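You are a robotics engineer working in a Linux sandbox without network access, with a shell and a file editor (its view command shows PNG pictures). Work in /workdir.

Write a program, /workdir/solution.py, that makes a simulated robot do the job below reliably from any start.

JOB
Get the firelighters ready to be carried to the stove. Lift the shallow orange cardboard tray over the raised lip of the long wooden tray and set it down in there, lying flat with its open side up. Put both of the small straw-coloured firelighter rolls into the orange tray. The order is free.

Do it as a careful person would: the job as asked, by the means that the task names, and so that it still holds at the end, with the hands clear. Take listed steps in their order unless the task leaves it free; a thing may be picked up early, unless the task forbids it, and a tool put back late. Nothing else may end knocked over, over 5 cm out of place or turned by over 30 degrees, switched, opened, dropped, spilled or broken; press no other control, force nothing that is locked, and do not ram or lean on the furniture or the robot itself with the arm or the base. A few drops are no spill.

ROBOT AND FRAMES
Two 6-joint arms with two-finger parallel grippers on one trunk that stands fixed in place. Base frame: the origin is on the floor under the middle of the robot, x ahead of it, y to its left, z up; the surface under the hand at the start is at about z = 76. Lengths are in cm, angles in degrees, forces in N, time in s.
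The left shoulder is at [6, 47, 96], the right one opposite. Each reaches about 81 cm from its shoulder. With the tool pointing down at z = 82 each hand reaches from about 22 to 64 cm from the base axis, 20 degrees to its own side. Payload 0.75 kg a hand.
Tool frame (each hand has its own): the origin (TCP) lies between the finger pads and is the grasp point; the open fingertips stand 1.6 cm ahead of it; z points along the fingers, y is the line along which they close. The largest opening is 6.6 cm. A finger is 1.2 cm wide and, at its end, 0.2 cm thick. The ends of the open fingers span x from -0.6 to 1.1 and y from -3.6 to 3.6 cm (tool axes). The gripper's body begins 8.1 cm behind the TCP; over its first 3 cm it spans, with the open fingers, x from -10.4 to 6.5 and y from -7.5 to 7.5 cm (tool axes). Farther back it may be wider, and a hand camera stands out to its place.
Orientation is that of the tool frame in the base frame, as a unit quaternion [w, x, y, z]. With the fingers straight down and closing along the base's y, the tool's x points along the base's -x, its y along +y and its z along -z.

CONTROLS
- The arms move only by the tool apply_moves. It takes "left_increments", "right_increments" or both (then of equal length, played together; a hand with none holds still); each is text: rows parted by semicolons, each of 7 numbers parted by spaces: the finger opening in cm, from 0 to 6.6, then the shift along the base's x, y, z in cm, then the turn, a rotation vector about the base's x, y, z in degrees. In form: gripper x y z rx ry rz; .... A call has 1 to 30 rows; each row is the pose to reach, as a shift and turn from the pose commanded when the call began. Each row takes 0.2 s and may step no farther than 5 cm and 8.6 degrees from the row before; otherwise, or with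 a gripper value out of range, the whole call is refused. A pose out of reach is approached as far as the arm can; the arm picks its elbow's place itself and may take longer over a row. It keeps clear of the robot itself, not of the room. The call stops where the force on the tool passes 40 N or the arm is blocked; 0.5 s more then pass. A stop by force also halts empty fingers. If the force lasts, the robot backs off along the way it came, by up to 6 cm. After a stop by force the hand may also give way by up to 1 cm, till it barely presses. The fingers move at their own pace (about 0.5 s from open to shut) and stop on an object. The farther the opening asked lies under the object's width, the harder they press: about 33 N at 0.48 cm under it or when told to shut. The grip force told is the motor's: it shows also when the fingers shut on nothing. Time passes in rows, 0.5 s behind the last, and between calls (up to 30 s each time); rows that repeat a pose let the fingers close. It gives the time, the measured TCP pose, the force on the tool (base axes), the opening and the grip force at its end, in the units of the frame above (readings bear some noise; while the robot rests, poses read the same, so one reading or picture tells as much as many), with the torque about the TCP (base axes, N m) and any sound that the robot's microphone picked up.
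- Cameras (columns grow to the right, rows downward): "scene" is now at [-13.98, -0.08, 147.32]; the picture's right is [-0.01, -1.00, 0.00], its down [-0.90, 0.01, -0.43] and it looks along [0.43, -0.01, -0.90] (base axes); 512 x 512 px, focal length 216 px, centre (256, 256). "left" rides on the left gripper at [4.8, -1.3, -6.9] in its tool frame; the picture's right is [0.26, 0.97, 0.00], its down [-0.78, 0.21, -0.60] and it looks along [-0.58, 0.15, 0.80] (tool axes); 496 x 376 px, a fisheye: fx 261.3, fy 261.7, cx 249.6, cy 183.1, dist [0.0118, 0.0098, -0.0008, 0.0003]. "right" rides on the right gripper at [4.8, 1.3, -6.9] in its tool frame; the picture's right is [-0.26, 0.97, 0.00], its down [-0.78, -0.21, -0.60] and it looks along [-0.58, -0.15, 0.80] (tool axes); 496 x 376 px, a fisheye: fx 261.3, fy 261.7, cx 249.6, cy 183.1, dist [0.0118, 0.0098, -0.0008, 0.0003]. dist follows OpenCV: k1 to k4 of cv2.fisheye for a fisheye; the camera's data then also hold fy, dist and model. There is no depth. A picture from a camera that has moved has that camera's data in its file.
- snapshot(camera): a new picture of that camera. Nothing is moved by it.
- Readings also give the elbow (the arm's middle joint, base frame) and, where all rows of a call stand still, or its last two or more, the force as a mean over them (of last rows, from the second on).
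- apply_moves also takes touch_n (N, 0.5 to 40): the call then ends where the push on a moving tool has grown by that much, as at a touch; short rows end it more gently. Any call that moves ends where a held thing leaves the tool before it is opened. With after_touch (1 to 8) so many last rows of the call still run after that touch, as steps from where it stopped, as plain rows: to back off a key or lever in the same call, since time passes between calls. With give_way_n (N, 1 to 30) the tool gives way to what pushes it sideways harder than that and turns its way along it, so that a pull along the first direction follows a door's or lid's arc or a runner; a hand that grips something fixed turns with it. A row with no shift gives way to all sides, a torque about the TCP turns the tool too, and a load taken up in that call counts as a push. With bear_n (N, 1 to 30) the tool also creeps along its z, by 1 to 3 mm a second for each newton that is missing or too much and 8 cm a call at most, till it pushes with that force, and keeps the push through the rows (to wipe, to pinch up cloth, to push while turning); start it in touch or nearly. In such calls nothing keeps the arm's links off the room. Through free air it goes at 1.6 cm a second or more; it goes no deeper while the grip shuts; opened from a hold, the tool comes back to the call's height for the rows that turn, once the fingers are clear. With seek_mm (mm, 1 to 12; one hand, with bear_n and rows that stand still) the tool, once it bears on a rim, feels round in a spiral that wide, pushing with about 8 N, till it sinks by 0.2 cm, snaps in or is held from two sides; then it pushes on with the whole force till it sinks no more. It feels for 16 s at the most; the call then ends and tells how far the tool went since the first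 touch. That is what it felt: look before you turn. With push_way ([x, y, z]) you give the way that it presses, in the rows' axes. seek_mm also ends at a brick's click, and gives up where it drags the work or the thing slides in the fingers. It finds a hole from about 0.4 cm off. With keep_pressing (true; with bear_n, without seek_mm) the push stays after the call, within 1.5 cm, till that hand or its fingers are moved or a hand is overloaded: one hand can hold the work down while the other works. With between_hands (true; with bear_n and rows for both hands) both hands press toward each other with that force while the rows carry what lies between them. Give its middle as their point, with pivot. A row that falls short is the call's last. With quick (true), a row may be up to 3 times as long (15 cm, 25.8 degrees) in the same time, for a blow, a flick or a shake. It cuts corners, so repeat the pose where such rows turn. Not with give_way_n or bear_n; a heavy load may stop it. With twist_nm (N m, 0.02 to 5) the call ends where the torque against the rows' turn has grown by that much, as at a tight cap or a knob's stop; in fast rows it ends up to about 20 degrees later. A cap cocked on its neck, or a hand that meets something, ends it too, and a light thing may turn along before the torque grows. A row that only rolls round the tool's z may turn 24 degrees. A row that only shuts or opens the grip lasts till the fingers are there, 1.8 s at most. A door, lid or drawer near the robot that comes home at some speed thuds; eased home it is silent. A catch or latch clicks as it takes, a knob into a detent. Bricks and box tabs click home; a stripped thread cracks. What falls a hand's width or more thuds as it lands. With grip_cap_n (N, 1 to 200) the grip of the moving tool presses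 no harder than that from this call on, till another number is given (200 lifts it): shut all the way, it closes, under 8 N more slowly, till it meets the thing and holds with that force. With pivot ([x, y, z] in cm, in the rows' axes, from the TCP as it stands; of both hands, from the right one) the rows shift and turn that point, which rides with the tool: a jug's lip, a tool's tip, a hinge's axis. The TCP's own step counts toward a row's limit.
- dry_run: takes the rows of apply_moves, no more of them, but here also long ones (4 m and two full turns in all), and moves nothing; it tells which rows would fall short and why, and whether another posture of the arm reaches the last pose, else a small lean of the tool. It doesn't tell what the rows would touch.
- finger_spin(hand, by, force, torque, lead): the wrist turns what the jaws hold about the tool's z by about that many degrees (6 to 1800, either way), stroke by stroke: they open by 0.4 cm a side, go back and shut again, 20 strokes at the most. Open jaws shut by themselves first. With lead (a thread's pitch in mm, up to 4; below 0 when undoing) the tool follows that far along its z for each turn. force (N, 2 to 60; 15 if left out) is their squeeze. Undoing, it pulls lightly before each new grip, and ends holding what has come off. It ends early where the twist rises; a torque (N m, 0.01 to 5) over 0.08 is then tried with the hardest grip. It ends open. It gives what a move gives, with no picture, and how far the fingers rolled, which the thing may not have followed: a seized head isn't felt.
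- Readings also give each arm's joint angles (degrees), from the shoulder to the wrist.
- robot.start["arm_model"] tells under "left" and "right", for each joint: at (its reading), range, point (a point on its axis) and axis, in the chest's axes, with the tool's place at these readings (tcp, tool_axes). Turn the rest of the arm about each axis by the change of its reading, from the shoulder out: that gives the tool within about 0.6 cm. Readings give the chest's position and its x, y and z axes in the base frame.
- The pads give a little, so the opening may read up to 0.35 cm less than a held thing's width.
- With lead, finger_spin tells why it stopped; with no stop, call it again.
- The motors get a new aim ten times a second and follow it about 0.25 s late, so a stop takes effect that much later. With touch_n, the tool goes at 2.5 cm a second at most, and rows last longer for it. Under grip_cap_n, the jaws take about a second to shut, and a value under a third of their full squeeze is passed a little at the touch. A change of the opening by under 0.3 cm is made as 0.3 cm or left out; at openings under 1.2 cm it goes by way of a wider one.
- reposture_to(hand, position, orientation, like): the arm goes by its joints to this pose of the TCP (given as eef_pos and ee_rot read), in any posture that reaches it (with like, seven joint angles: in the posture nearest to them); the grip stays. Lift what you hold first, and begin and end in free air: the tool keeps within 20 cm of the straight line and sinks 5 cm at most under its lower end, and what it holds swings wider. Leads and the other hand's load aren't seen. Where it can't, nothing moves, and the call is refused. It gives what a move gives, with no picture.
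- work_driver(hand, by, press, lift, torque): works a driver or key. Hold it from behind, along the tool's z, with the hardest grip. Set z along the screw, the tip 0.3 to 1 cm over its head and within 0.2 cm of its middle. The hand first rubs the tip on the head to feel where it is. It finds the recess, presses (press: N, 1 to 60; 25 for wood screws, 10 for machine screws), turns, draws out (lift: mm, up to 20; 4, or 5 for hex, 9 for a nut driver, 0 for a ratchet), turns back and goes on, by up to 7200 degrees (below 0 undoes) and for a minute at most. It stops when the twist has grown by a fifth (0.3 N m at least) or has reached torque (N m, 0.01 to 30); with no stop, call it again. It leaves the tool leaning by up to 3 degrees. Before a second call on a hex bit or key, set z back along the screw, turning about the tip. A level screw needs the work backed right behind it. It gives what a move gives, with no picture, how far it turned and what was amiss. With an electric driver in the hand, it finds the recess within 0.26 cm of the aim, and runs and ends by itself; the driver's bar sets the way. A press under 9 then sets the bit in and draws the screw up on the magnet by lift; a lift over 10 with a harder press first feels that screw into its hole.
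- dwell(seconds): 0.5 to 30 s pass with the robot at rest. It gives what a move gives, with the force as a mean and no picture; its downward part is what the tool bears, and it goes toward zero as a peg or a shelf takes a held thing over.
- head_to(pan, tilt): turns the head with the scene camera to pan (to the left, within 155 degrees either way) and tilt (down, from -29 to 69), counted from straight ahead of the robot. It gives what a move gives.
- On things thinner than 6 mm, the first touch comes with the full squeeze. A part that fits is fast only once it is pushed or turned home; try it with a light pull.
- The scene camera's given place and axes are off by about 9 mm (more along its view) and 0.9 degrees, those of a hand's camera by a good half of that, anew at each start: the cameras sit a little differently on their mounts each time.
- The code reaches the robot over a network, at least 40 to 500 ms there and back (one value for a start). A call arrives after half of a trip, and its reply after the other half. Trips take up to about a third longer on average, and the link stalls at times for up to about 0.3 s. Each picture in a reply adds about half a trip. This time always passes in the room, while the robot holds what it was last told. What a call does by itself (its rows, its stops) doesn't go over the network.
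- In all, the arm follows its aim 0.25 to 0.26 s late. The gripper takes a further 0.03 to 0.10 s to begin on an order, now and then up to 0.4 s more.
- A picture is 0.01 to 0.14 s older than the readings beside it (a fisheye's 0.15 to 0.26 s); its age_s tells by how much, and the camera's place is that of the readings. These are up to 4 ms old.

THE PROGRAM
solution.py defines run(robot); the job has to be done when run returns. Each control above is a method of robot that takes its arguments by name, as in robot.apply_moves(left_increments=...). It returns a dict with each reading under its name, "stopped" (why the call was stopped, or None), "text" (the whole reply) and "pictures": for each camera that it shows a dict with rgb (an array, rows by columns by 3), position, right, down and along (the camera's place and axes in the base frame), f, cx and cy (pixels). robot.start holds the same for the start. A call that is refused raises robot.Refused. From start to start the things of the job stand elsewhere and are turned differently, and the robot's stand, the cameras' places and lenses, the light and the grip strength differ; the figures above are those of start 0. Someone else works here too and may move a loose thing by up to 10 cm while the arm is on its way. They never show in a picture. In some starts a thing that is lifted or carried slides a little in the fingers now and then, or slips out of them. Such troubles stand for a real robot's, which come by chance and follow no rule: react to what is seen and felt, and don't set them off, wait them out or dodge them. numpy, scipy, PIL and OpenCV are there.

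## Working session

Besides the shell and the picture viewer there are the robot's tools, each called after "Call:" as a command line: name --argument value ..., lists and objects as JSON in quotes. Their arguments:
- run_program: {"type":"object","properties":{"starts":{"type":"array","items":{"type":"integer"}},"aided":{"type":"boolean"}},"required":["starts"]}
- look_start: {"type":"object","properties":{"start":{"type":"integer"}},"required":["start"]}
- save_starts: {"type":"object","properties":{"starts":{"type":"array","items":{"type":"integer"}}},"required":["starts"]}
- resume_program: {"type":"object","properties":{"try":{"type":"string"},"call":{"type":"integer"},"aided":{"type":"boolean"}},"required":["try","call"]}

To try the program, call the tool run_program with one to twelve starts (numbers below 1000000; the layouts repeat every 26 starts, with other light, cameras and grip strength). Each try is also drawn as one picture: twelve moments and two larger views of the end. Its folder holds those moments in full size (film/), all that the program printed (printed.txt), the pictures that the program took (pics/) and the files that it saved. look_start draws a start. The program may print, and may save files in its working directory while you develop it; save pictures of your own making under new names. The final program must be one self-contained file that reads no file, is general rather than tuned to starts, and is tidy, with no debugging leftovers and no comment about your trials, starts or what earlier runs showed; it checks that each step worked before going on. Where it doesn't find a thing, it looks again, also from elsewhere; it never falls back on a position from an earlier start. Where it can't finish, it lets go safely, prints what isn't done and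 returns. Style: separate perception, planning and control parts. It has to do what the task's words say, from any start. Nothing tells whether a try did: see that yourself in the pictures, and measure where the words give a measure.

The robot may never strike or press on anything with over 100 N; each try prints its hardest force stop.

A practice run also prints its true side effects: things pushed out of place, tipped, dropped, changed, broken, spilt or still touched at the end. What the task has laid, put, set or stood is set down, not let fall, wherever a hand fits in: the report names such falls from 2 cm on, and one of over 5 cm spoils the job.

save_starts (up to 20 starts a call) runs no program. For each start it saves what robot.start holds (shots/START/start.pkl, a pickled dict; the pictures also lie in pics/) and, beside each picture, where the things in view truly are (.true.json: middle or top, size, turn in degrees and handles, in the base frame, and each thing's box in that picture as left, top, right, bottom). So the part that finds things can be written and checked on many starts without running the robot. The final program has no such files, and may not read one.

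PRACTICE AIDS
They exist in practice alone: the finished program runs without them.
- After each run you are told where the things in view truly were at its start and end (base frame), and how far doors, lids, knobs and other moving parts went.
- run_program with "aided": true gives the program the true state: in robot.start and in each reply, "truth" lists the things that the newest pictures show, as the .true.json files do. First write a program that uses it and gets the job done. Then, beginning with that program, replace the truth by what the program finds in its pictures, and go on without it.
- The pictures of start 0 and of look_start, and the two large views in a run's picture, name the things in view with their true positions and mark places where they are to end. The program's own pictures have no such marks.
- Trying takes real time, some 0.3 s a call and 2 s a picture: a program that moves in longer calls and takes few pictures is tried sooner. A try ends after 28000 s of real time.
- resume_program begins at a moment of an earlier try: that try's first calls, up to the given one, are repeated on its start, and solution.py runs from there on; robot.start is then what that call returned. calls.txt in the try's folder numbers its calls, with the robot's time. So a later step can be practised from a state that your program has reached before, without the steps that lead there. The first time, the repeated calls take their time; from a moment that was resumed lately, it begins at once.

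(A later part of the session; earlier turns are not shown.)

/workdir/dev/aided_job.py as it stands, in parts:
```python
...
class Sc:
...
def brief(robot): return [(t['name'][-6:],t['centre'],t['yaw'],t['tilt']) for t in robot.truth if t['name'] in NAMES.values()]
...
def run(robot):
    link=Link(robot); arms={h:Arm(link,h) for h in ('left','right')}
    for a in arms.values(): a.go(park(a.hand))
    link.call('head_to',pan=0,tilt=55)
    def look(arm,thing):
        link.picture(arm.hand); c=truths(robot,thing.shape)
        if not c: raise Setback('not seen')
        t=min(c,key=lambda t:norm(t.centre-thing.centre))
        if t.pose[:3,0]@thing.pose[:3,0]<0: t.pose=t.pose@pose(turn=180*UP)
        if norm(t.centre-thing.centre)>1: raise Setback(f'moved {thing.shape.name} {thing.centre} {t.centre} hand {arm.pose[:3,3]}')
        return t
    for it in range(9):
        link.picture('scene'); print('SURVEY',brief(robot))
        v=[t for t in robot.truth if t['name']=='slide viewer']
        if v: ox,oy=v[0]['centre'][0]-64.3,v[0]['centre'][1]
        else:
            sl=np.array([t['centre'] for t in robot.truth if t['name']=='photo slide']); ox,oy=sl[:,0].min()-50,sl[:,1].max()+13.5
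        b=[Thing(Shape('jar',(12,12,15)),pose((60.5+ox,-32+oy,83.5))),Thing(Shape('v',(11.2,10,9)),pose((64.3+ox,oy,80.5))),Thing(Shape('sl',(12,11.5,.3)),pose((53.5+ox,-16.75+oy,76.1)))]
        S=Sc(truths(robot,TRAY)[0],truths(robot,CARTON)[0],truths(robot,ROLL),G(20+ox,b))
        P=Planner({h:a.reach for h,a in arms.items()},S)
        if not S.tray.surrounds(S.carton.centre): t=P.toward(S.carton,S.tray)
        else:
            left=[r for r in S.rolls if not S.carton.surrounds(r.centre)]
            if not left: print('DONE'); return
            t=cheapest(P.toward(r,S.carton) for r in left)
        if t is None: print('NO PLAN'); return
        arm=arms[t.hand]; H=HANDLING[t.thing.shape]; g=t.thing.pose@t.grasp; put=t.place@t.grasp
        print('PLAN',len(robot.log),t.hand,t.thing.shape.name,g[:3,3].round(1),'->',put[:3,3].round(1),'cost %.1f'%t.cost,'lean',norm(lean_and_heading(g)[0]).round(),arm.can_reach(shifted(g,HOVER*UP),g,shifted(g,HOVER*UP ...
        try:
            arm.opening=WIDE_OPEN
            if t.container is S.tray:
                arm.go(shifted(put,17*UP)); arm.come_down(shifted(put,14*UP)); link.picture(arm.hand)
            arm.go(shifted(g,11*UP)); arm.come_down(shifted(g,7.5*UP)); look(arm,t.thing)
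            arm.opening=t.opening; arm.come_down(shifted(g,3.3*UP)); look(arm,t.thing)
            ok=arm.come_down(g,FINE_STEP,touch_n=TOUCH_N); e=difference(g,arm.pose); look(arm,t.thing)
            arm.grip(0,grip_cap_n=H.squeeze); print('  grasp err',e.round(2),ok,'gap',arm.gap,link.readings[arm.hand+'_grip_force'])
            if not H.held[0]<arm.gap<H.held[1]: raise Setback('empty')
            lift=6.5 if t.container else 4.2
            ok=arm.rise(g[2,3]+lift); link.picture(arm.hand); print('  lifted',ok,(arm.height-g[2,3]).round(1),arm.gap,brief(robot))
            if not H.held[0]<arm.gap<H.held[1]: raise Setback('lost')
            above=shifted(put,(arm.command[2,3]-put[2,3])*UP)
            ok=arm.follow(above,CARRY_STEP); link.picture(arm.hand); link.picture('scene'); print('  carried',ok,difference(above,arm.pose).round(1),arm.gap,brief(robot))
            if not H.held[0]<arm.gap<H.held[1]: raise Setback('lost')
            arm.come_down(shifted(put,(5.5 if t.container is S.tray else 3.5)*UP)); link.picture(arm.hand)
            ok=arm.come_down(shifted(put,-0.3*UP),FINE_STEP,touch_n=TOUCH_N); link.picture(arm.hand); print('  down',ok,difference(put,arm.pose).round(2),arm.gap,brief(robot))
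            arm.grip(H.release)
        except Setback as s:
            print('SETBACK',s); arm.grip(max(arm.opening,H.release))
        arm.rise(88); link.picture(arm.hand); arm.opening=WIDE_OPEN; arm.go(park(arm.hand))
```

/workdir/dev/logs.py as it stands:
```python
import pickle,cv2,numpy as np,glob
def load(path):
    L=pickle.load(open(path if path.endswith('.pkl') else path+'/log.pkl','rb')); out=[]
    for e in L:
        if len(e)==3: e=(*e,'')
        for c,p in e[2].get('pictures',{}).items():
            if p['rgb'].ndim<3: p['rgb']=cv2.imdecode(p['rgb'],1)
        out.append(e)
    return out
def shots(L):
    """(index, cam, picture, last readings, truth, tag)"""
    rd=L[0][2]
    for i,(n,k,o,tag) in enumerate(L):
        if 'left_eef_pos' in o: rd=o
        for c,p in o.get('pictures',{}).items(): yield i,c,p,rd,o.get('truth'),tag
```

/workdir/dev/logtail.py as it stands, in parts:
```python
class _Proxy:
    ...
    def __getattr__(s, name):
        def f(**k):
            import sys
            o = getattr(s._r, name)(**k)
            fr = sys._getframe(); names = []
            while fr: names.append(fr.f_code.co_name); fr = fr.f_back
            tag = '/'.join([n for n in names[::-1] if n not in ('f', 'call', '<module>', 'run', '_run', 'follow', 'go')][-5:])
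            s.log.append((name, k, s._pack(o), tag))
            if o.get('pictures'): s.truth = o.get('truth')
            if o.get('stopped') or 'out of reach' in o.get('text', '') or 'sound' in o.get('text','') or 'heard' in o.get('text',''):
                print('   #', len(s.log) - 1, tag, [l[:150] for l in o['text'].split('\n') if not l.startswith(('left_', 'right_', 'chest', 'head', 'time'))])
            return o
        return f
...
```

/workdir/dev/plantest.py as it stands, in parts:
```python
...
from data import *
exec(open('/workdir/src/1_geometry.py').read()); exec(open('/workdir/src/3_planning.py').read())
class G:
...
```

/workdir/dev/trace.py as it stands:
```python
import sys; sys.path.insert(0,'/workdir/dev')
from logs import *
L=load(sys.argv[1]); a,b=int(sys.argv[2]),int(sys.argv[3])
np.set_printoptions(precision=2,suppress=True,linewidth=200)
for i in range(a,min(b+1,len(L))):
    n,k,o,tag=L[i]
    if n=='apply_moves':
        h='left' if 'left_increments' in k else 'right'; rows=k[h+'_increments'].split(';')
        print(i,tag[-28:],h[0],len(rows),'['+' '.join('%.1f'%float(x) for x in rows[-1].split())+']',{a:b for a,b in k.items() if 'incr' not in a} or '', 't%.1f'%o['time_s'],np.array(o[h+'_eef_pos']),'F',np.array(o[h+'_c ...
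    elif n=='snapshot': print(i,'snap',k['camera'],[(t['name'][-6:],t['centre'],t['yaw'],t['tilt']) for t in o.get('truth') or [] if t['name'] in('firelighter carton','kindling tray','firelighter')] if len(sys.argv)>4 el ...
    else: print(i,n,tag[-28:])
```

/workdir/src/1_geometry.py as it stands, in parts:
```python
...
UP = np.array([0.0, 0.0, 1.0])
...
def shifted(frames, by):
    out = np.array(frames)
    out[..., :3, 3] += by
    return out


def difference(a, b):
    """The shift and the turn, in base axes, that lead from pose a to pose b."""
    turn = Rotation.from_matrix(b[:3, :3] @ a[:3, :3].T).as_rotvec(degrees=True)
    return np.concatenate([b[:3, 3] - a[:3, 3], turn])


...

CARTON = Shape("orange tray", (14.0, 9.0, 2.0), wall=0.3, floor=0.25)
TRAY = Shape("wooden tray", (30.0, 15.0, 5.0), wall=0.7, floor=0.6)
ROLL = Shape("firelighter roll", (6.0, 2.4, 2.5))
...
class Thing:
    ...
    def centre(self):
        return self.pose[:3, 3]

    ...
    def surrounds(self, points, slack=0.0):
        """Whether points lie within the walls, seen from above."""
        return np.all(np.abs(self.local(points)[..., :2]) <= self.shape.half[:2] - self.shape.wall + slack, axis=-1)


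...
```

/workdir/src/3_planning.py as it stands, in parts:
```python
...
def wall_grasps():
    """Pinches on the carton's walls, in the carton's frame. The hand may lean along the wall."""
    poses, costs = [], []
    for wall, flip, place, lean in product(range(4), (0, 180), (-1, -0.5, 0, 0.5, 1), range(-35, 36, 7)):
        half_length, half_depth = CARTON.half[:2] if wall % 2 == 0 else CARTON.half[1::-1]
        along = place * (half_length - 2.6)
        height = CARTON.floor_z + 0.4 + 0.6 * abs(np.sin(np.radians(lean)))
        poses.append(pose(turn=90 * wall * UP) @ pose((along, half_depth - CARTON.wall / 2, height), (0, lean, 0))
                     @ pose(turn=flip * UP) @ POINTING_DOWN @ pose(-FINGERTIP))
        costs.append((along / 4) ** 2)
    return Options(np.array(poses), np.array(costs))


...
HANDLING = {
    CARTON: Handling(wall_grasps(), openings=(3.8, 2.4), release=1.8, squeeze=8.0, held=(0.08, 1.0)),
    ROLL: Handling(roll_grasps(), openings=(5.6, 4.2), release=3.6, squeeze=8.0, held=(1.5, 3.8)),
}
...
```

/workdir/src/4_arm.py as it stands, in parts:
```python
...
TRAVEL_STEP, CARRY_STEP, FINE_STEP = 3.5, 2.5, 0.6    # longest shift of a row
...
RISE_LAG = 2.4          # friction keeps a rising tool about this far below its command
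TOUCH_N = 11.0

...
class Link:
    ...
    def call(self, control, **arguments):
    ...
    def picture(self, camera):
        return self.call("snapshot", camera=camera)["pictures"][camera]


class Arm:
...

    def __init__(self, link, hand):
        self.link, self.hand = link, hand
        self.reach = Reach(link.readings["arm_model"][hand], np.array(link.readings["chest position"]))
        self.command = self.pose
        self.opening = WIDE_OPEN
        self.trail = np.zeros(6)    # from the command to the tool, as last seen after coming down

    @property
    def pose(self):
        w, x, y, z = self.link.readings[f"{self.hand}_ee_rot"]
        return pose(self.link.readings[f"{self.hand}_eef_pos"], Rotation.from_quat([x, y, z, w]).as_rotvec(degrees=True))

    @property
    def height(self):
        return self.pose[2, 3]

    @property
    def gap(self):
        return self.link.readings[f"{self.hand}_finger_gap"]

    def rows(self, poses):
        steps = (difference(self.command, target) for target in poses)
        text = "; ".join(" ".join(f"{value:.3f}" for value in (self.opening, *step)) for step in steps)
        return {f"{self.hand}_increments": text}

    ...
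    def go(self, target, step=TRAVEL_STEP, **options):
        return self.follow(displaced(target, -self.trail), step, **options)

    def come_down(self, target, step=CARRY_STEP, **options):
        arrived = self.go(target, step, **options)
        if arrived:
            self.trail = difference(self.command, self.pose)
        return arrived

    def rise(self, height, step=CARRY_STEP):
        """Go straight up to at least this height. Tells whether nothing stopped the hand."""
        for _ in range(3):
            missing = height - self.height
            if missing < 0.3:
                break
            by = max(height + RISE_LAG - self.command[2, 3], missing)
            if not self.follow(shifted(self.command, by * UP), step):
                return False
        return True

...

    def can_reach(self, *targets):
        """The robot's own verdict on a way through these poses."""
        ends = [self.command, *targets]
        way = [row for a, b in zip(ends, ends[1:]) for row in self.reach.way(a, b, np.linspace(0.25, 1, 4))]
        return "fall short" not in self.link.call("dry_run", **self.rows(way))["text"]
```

```bash
cd /workdir && cat > /tmp/a.py <<'E'
import sys; sys.path.insert(0,'dev')
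from logs import *
np.set_printoptions(precision=1,suppress=True,linewidth=200)
for r in sorted(glob.glob('runs/005*')):
    L=load(r); rd=L[0][2]
    for i,(n,k,o,tag) in enumerate(L):
        if n=='apply_moves':
            h='left' if 'left_increments' in k else 'right'
            if 'touch_n' in k: 
                dz=float(k[h+'_increments'].split(';')[-1].split()[3])
                print(r[-6:],i,h[0],'z %.1f->%.1f (cmd %.1f)'%(rd[h+'_eef_pos'][2],o[h+'_eef_pos'][2],dz),np.array(rd[h+'_contact_force']),np.array(o[h+'_contact_force']),'gap',o[h+'_finger_gap'],'STOP' if o['stopped'] else '')
            rd=o
L=load('runs/005_start3'); print(L[24][2]['text'])
E
python /tmp/a.py; python dev/trace.py runs/005_start0 12 40 t | cut -c1-200
```

```text
start0 11 r z 81.6->78.2 (cmd -3.3) [ 0.4 -0.3  4.8] [1.4 2.9 5.1] gap 3.81 
start0 25 r z 81.5->78.3 (cmd -3.2) [0.4 1.4 5.6] [1.2 1.8 5.5] gap 3.86 
start0 35 r z 81.7->78.2 (cmd -3.7) [1.  1.2 5.6] [-0.6 -1.6 10. ] gap 0.25 
start0 51 l z 81.7->78.2 (cmd -3.4) [ 2.8 -2.6  5.9] [-4.7  6.7  6.1] gap 3.81 
start0 68 l z 81.4->81.1 (cmd -3.1) [-4.   7.4  3.2] [-6.5 12.1 -1.5] gap 3.89 STOP
start0 85 l z 81.3->78.3 (cmd -3.0) [ 3.  -3.4  4.5] [ 0.6 -2.2  0.1] gap 3.92 STOP
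start0 95 l z 84.3->80.6 (cmd -5.7) [ 2.6 -0.9  5. ] [-6.   5.2 -3.4] gap 0.25 STOP
start0 108 l z 81.5->77.9 (cmd -3.4) [ 1.  -2.9  5.7] [-2.6  2.3 -0.5] gap 5.71 STOP
start0 118 l z 81.3->80.4 (cmd -2.5) [ 2.9 -1.8  5.2] [-9.1  6.6 -3. ] gap 2.32 STOP
start0 131 l z 81.5->78.3 (cmd -3.3) [ 1.  -2.3  4.9] [ 1.2 -3.6  5.9] gap 5.74 
start0 141 l z 82.8->79.4 (cmd -3.9) [ 2.4 -0.8  5.3] [-4.9  4.7 -2.9] gap 2.32 STOP
start3 14 r z 81.8->78.2 (cmd -3.4) [4.3 1.3 5.4] [-4.3 -3.8  4.1] gap 3.79 
start3 24 r z 84.5->82.3 (cmd -5.9) [2.1 2.1 4.4] [-11.3 -14.5  -3.4] gap 0.21 STOP
start3 37 l z 81.4->78.1 (cmd -3.3) [ 2.  -3.3  7.1] [ 3.4 -3.9  5.5] gap 5.6 
start3 48 l z 82.5->79.0 (cmd -3.6) [ 3.3 -3.9  6.5] [ 2.2 -4.2  8.5] gap 2.34 
start3 62 r z 81.8->78.3 (cmd -3.4) [0.6 3.8 5.5] [1.1 3.1 5.7] gap 5.73 
start3 72 r z 82.7->80.8 (cmd -3.5) [-4.5 -3.   2.4] [ -9.1 -12.1  -3.2] gap 2.34 STOP
start6 11 r z 81.5->78.2 (cmd -3.3) [3.9 3.8 5.5] [-0.4 -0.3  5.5] gap 3.8 
start6 21 r z 81.5->78.3 (cmd -3.6) [-1.5 -3.8  4.8] [4.7 4.4 4.4] gap 0.2 
start6 37 l z 81.8->78.2 (cmd -3.4) [ 3.9 -5.6  5.1] [-0.5  1.3  4.7] gap 3.8 
start6 48 l z 84.9->78.9 (cmd -6.2) [ 1.5 -1.6  4.4] [ 2.6 -4.1 -1.1] gap 0.23 STOP
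start6 62 l z 81.5->78.4 (cmd -3.1) [ 2.5 -5.7  4.7] [ 2.3 -4.7  5. ] gap 5.7 
start6 73 l z 83.3->79.3 (cmd -4.2) [ 3.4 -3.4  6.2] [-4.1  4.3 -2. ] gap 2.35 STOP
start6 86 l z 81.8->78.2 (cmd -3.4) [ 2.8 -4.1  4.5] [0.2 4.5 4.5] gap 4.2 
start6 96 l z 83.3->79.0 (cmd -4.1) [ 4.6 -2.3  5.2] [ 3.7 -2.8  5.1] gap 2.35 
start7 15 r z 81.5->78.2 (cmd -3.2) [-1.9 -2.8  5.4] [ 3.6  4.4 -1.2] gap 3.81 STOP
start7 25 r z 84.7->78.9 (cmd -6.1) [2.2 3.1 4.8] [ 7.1 10.2  2.6] gap 0.24 STOP
start7 39 l z 81.9->78.7 (cmd -3.4) [ 3.5 -3.5  5.3] [ 5.4 -4.5 10.1] gap 5.54 
start7 49 l z 82.7->79.7 (cmd -3.4) [ 4.3 -4.1  5.3] [-1.5  4.1 -0.8] gap 2.33 STOP
start7 62 l z 81.9->78.6 (cmd -3.5) [ 2.9 -6.1  4.3] [ 1.2 -3.9  1.1] gap 5.71 STOP
start7 72 l z 82.9->79.4 (cmd -3.8) [ 4.6 -3.7  5.6] [ 0.9 -2.4  6.5] gap 2.35 
time_s: 34.8
left_eef_pos: [23.99, 37.88, 103.53]
left_ee_rot: [-0.002, -0.002, 1.0, -0.006]
left_contact_force: [1.4, -2.2, 3.0]
left_ft_torque: [0.16, 0.29, 0.03]
left_finger_gap: 6.59
left_grip_force: 0.0
left_joint angles: [26.2, -29.9, 0.0, 122.7, 0.7, 87.2, 26.3]
left_elbow: [-2.79, 51.31, 125.0]
right_eef_pos: [41.35, -2.02, 82.34]
right_ee_rot: [0.067, 0.085, 0.994, -0.011]
right_contact_force: [-11.3, -14.5, -3.4]
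right_ft_torque: [0.24, -0.26, 0.05]
right_finger_gap: 0.21
right_grip_force: 18.5
right_joint angles: [54.4, 51.7, 0.0, 53.4, -7.6, 72.2, 66.2]
right_elbow: [21.92, -24.9, 109.91]
right joints allow a turn about the tool's z of: [110.0, -240.0]
chest position: [-0.02, 0.0, 96.01]
chest axes: [[1.0, 0.0, 0.0], [0.0, 1.0, 0.0], [0.0, 0.0, 1.0]]
head pan, tilt: [0.0, 55.0]
stopped in row 6 (right hand): the force on the tool changed by as much as was asked; the commanded pose now lies on the row's line, as far along as the tool got
12 snap right [('carton', [37.9, -13.1, 77.0], 138.0, 0), ('g tray', [43.9, 15.3, 78.5], 73.0, 0), ('ighter', [25.7, -3.2, 77.3], -114.0, 0), ('ighter', [27.4, 7.5, 77.3], 9.0, 0)]
13 odule_as_main/_run_code/grip r 1 [0.0 0.0 0.0 0.0 0.0 0.0 0.0] {'grip_cap_n': 8.0} t21.2 [33.25 -8.4  78.11] F [1.6 0.9 6.9] gap 2.63 5.5 
14 odule_as_main/_run_code/grip r 1 [1.8 0.0 0.0 0.0 0.0 0.0 0.0]  t26.7 [33.23 -8.39 78.11] F [1.6 1.8 6.6] gap 2.63 5.0 
15 odule_as_main/_run_code/rise r 8 [1.8 0.0 0.0 12.8 0.0 -0.0 0.0]  t28.9 [32.98 -8.63 88.85] F [ 0.   1.1 -7.6] gap 1.74 0.0 
16 snap right [('carton', [37.8, -13.2, 77.0], 139.0, 0), ('g tray', [43.9, 15.3, 78.5], 73.0, 0), ('ighter', [25.7, -3.2, 77.3], -114.0, 0), ('ighter', [27.4, 7.5, 77.3], 9.0, 0)]
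17 run_module_as_main/_run_code r 12 [6.6 -9.1 -29.7 12.0 0.3 -0.9 -48.0]  t32.0 [ 24.18 -37.71 103.1 ] F [6.8 5.2 2.1] gap 6.55 0.2 
18 snap scene [('carton', [37.8, -13.2, 77.0], 139.0, 0), ('g tray', [43.9, 15.3, 78.5], 73.0, 0), ('ighter', [25.7, -3.2, 77.3], -114.0, 0), ('ighter', [27.4, 7.5, 77.3], 9.0, 0)]
19 dry_run _as_main/_run_code/can_reach
20 run_module_as_main/_run_code r 12 [6.6 8.8 29.5 -13.8 -0.6 0.8 49.0]  t36.1 [32.45 -8.73 88.9 ] F [ -8.9 -13.5  -0.9] gap 6.55 0.1 
21 _as_main/_run_code/come_down r 4 [6.6 0.0 0.0 -3.5 0.0 0.0 0.0]  t37.5 [32.63 -8.41 85.87] F [1.1 1.7 5.8] gap 6.55 0.1 
22 snap right [('carton', [37.8, -13.2, 77.0], 139.0, 0), ('g tray', [43.9, 15.3, 78.5], 73.0, 0), ('ighter', [25.7, -3.2, 77.3], -114.0, 0), ('ighter', [27.4, 7.5, 77.3], 9.0, 0)]
23 _as_main/_run_code/come_down r 4 [3.8 0.2 -0.1 -4.3 0.2 0.4 0.2]  t38.9 [32.93 -8.5  81.5 ] F [0.4 1.4 5.6] gap 4.76 0.0 
24 snap right [('carton', [37.8, -13.2, 77.0], 139.0, 0), ('g tray', [43.9, 15.3, 78.5], 73.0, 0), ('ighter', [25.7, -3.2, 77.3], -114.0, 0), ('ighter', [27.4, 7.5, 77.3], 9.0, 0)]
25 _as_main/_run_code/come_down r 8 [3.8 -0.1 -0.0 -3.2 -0.2 -0.2 -0.2] {'touch_n': 11.0} t41.2 [32.78 -8.71 78.3 ] F [1.2 1.8 5.5] gap 3.86 0.0 
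26 snap right [('carton', [37.8, -13.2, 77.0], 139.0, 0), ('g tray', [43.9, 15.3, 78.5], 73.0, 0), ('ighter', [25.7, -3.2, 77.3], -114.0, 0), ('ighter', [27.4, 7.5, 77.3], 9.0, 0)]
27 odule_as_main/_run_code/grip r 1 [0.0 0.0 0.0 0.0 0.0 0.0 0.0] {'grip_cap_n': 8.0} t44.9 [32.67 -8.75 78.12] F [-1.1 -1.4  6.4] gap 0.25 8.1 
28 odule_as_main/_run_code/rise r 5 [0.0 0.0 0.0 7.2 0.0 -0.0 0.0]  t46.4 [32.39 -9.28 83.29] F [ 0.9  0.6 -8. ] gap 0.25 7.8 
29 snap right [('carton', [37.7, -14.4, 82.1], 137.0, 2), ('g tray', [43.9, 15.3, 78.5], 73.0, 0), ('ighter', [25.7, -3.2, 77.3], -114.0, 0), ('ighter', [27.4, 7.5, 77.3], 9.0, 0)]
30 run_module_as_main/_run_code r 5 [0.0 -0.6 5.4 0.0 0.8 0.7 18.5]  t48.1 [32.15 -3.6  85.13] F [ -9.8 -15.5   0.1] gap 0.25 8.5 
31 snap right [('carton', [38.6, -6.8, 83.7], 155.0, 3), ('g tray', [43.9, 15.3, 78.5], 73.0, 0), ('ighter', [25.7, -3.2, 77.3], -114.0, 0), ('ighter', [27.4, 7.5, 77.3], 9.0, 0)]
32 snap scene [('carton', [38.6, -6.8, 83.7], 155.0, 3), ('g tray', [43.9, 15.3, 78.5], 73.0, 0), ('ighter', [25.7, -3.2, 77.3], -114.0, 0), ('ighter', [27.4, 7.5, 77.3], 9.0, 0)]
33 _as_main/_run_code/come_down r 4 [0.0 0.1 0.2 -3.8 -1.2 -0.5 -0.2]  t49.6 [32.28 -3.22 81.66] F [1.  1.2 5.6] gap 0.25 8.3 
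34 snap right [('carton', [38.8, -6.5, 80.3], 155.0, 2), ('g tray', [43.9, 15.3, 78.5], 73.0, 0), ('ighter', [25.7, -3.2, 77.3], -114.0, 0), ('ighter', [27.4, 7.5, 77.3], 9.0, 0)]
35 _as_main/_run_code/come_down r 9 [0.0 -0.0 0.1 -3.7 0.4 -0.6 0.4] {'touch_n': 11.0} t52.1 [32.31 -3.15 78.17] F [-0.6 -1.6 10. ] gap 0.25 8.5 
36 snap right [('carton', [38.9, -6.5, 77.0], 155.0, 0), ('g tray', [43.9, 15.3, 78.5], 73.0, 0), ('ighter', [25.7, -3.2, 77.3], -114.0, 0), ('ighter', [27.4, 7.5, 77.3], 9.0, 0)]
37 odule_as_main/_run_code/grip r 1 [1.8 0.0 0.0 0.0 0.0 0.0 0.0]  t53.1 [32.27 -2.99 78.13] F [ 2.7  4.6 10.6] gap 1.82 0.1 
38 odule_as_main/_run_code/rise r 8 [1.8 0.0 0.0 13.0 0.0 -0.0 0.0]  t55.3 [32.16 -3.31 88.39] F [ 1.8 -0.2 -7.7] gap 1.85 0.0 
39 snap right [('carton', [39.1, -7.1, 77.0], 156.0, 0), ('g tray', [43.9, 15.3, 78.5], 73.0, 0), ('ighter', [25.7, -3.2, 77.3], -114.0, 0), ('ighter', [27.4, 7.5, 77.3], 9.0, 0)]
40 run_module_as_main/_run_code r 13 [6.6 -8.3 -34.9 11.8 1.4 -0.7 -67.6]  t58.5 [ 24.53 -37.72 102.52] F [8.8 5.9 2.7] gap 6.58 0.1 
```

```bash
cd /workdir && python - <<'E'
import re
p='src/1_geometry.py'; s=open(p).read()
s=s.replace('wall=0.3, floor=0.25','wall=0.3, floor=0.35').replace('wall=0.7, floor=0.6','wall=0.8, floor=0.8'); open(p,'w').write(s)
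p='src/4_arm.py'; s=open(p).read()
s=s.replace('TOUCH_N = 11.0','TOUCH_N = 24.0          # friction alone changes the force reading by nearly this much\nBEARING_N = 10.0        # an upward force that friction does not explain')
i=s.index('    def can_reach'); s=s[:i].rstrip()+'\n'
s=s.replace('''    def rise(self''','''    def settle(self, target):
        """Come down slowly to the target, or till the tool bears on something. Tells the height left."""
        for _ in range(4):
            if self.come_down(target, FINE_STEP, touch_n=TOUCH_N) or self.lift_force > BEARING_N:
                break
        return self.height - target[2, 3]

    def rise(self''')
s=s.replace('''    def rows(self''','''    @property
    def lift_force(self):
        return self.link.readings[f"{self.hand}_contact_force"][2]

    def rows(self''')
open(p,'w').write(s)
p='src/3_planning.py'; s=open(p).read()
s=s.replace('release=1.8, squeeze=8.0','release=1.8, squeeze=14.0').replace('release=3.6, squeeze=8.0','release=3.6, squeeze=10.0').replace('CARTON.floor_z + 0.4 +','CARTON.floor_z + 0.45 +'); open(p,'w').write(s)
p='dev/aided_job.py'; s=open(p).read()
s=s.replace("link.picture('scene'); print('SURVEY',brief(robot))","link.picture('scene')")
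s=s.replace("    link.call('head_to',pan=0,tilt=55)\n","    link.call('head_to',pan=0,tilt=55); link.picture('left'); link.picture('right')\n")
s=re.sub(r"        print\('PLAN'.*\n","",s)
s=s.replace("""            if t.container is S.tray:
                arm.go(shifted(put,17*UP)); arm.come_down(shifted(put,14*UP)); link.picture(arm.hand)
""","")
s=s.replace("arm.come_down(shifted(g,3.3*UP)); look(arm,t.thing)","arm.come_down(shifted(g,3.3*UP)); link.picture('scene'); look(arm,t.thing)")
s=s.replace("ok=arm.come_down(g,FINE_STEP,touch_n=TOUCH_N); e=difference(g,arm.pose)","ok=arm.settle(g)")
s=re.sub(r"; print\('  (grasp err|lifted|carried|down)'.*\n","\n",s)
s=s.replace("link.picture(arm.hand)\n            ok=arm.come_down(shifted(put,-0.3*UP),FINE_STEP,touch_n=TOUCH_N)","link.picture(arm.hand); link.picture('scene')\n            ok=arm.settle(shifted(put,-0.2*UP))")
s=s.replace("print('SETBACK',s)","print('SETBACK',len(robot.log),str(s)[:30],arm.gap)")
s=s.replace("if not S.tray.surrounds(S.carton.centre):","if not S.tray.surrounds(S.carton.centre) or S.carton.centre[2]>78.2:")
open(p,'w').write(s)
p='dev/logtail.py'; s=open(p).read()
s=s.replace("""print('   #', len(s.log) - 1, tag, [l[:150] for l in o['text'].split('\\n') if not l.startswith(('left_', 'right_', 'chest', 'head', 'time'))])""","""print('#', len(s.log) - 1, tag[-25:], [l[:70] for l in o['text'].split('\\n') if not l.startswith(('left_', 'right_', 'chest', 'head', 'time', 'left joints', 'right joints'))])""")
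s=s.replace("'run', '_run', 'follow', 'go')","'run', '_run', 'follow', 'go', '_run_code', '_run_module_as_main')")
open(p,'w').write(s)
E
cat src/1* src/3* src/4* dev/aided_job.py dev/logtail.py > solution.py; python -c "import solution"; sed -n 22,70p dev/aided_job.py | cut -c1-170
```

```text
        t=min(c,key=lambda t:norm(t.centre-thing.centre))
        if t.pose[:3,0]@thing.pose[:3,0]<0: t.pose=t.pose@pose(turn=180*UP)
        if norm(t.centre-thing.centre)>1: raise Setback(f'moved {thing.shape.name} {thing.centre} {t.centre} hand {arm.pose[:3,3]}')
        return t
    for it in range(9):
        link.picture('scene')
        v=[t for t in robot.truth if t['name']=='slide viewer']
        if v: ox,oy=v[0]['centre'][0]-64.3,v[0]['centre'][1]
        else:
            sl=np.array([t['centre'] for t in robot.truth if t['name']=='photo slide']); ox,oy=sl[:,0].min()-50,sl[:,1].max()+13.5
        b=[Thing(Shape('jar',(12,12,15)),pose((60.5+ox,-32+oy,83.5))),Thing(Shape('v',(11.2,10,9)),pose((64.3+ox,oy,80.5))),Thing(Shape('sl',(12,11.5,.3)),pose((53.5+ox,-
        S=Sc(truths(robot,TRAY)[0],truths(robot,CARTON)[0],truths(robot,ROLL),G(20+ox,b))
        P=Planner({h:a.reach for h,a in arms.items()},S)
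        if not S.tray.surrounds(S.carton.centre) or S.carton.centre[2]>78.2: t=P.toward(S.carton,S.tray)
        else:
            left=[r for r in S.rolls if not S.carton.surrounds(r.centre)]
            if not left: print('DONE'); return
            t=cheapest(P.toward(r,S.carton) for r in left)
        if t is None: print('NO PLAN'); return
        arm=arms[t.hand]; H=HANDLING[t.thing.shape]; g=t.thing.pose@t.grasp; put=t.place@t.grasp
        try:
            arm.opening=WIDE_OPEN
            arm.go(shifted(g,11*UP)); arm.come_down(shifted(g,7.5*UP)); look(arm,t.thing)
            arm.opening=t.opening; arm.come_down(shifted(g,3.3*UP)); link.picture('scene'); look(arm,t.thing)
            ok=arm.settle(g); look(arm,t.thing)
            arm.grip(0,grip_cap_n=H.squeeze)
            if not H.held[0]<arm.gap<H.held[1]: raise Setback('empty')
            lift=6.5 if t.container else 4.2
            ok=arm.rise(g[2,3]+lift); link.picture(arm.hand)
            if not H.held[0]<arm.gap<H.held[1]: raise Setback('lost')
            above=shifted(put,(arm.command[2,3]-put[2,3])*UP)
            ok=arm.follow(above,CARRY_STEP); link.picture(arm.hand); link.picture('scene')
            if not H.held[0]<arm.gap<H.held[1]: raise Setback('lost')
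            arm.come_down(shifted(put,(5.5 if t.container is S.tray else 3.5)*UP)); link.picture(arm.hand); link.picture('scene')
            ok=arm.settle(shifted(put,-0.2*UP)); link.picture(arm.hand)
            arm.grip(H.release)
        except Setback as s:
            print('SETBACK',len(robot.log),str(s)[:30],arm.gap); arm.grip(max(arm.opening,H.release))
        arm.rise(88); link.picture(arm.hand); arm.opening=WIDE_OPEN; arm.go(park(arm.hand))
```

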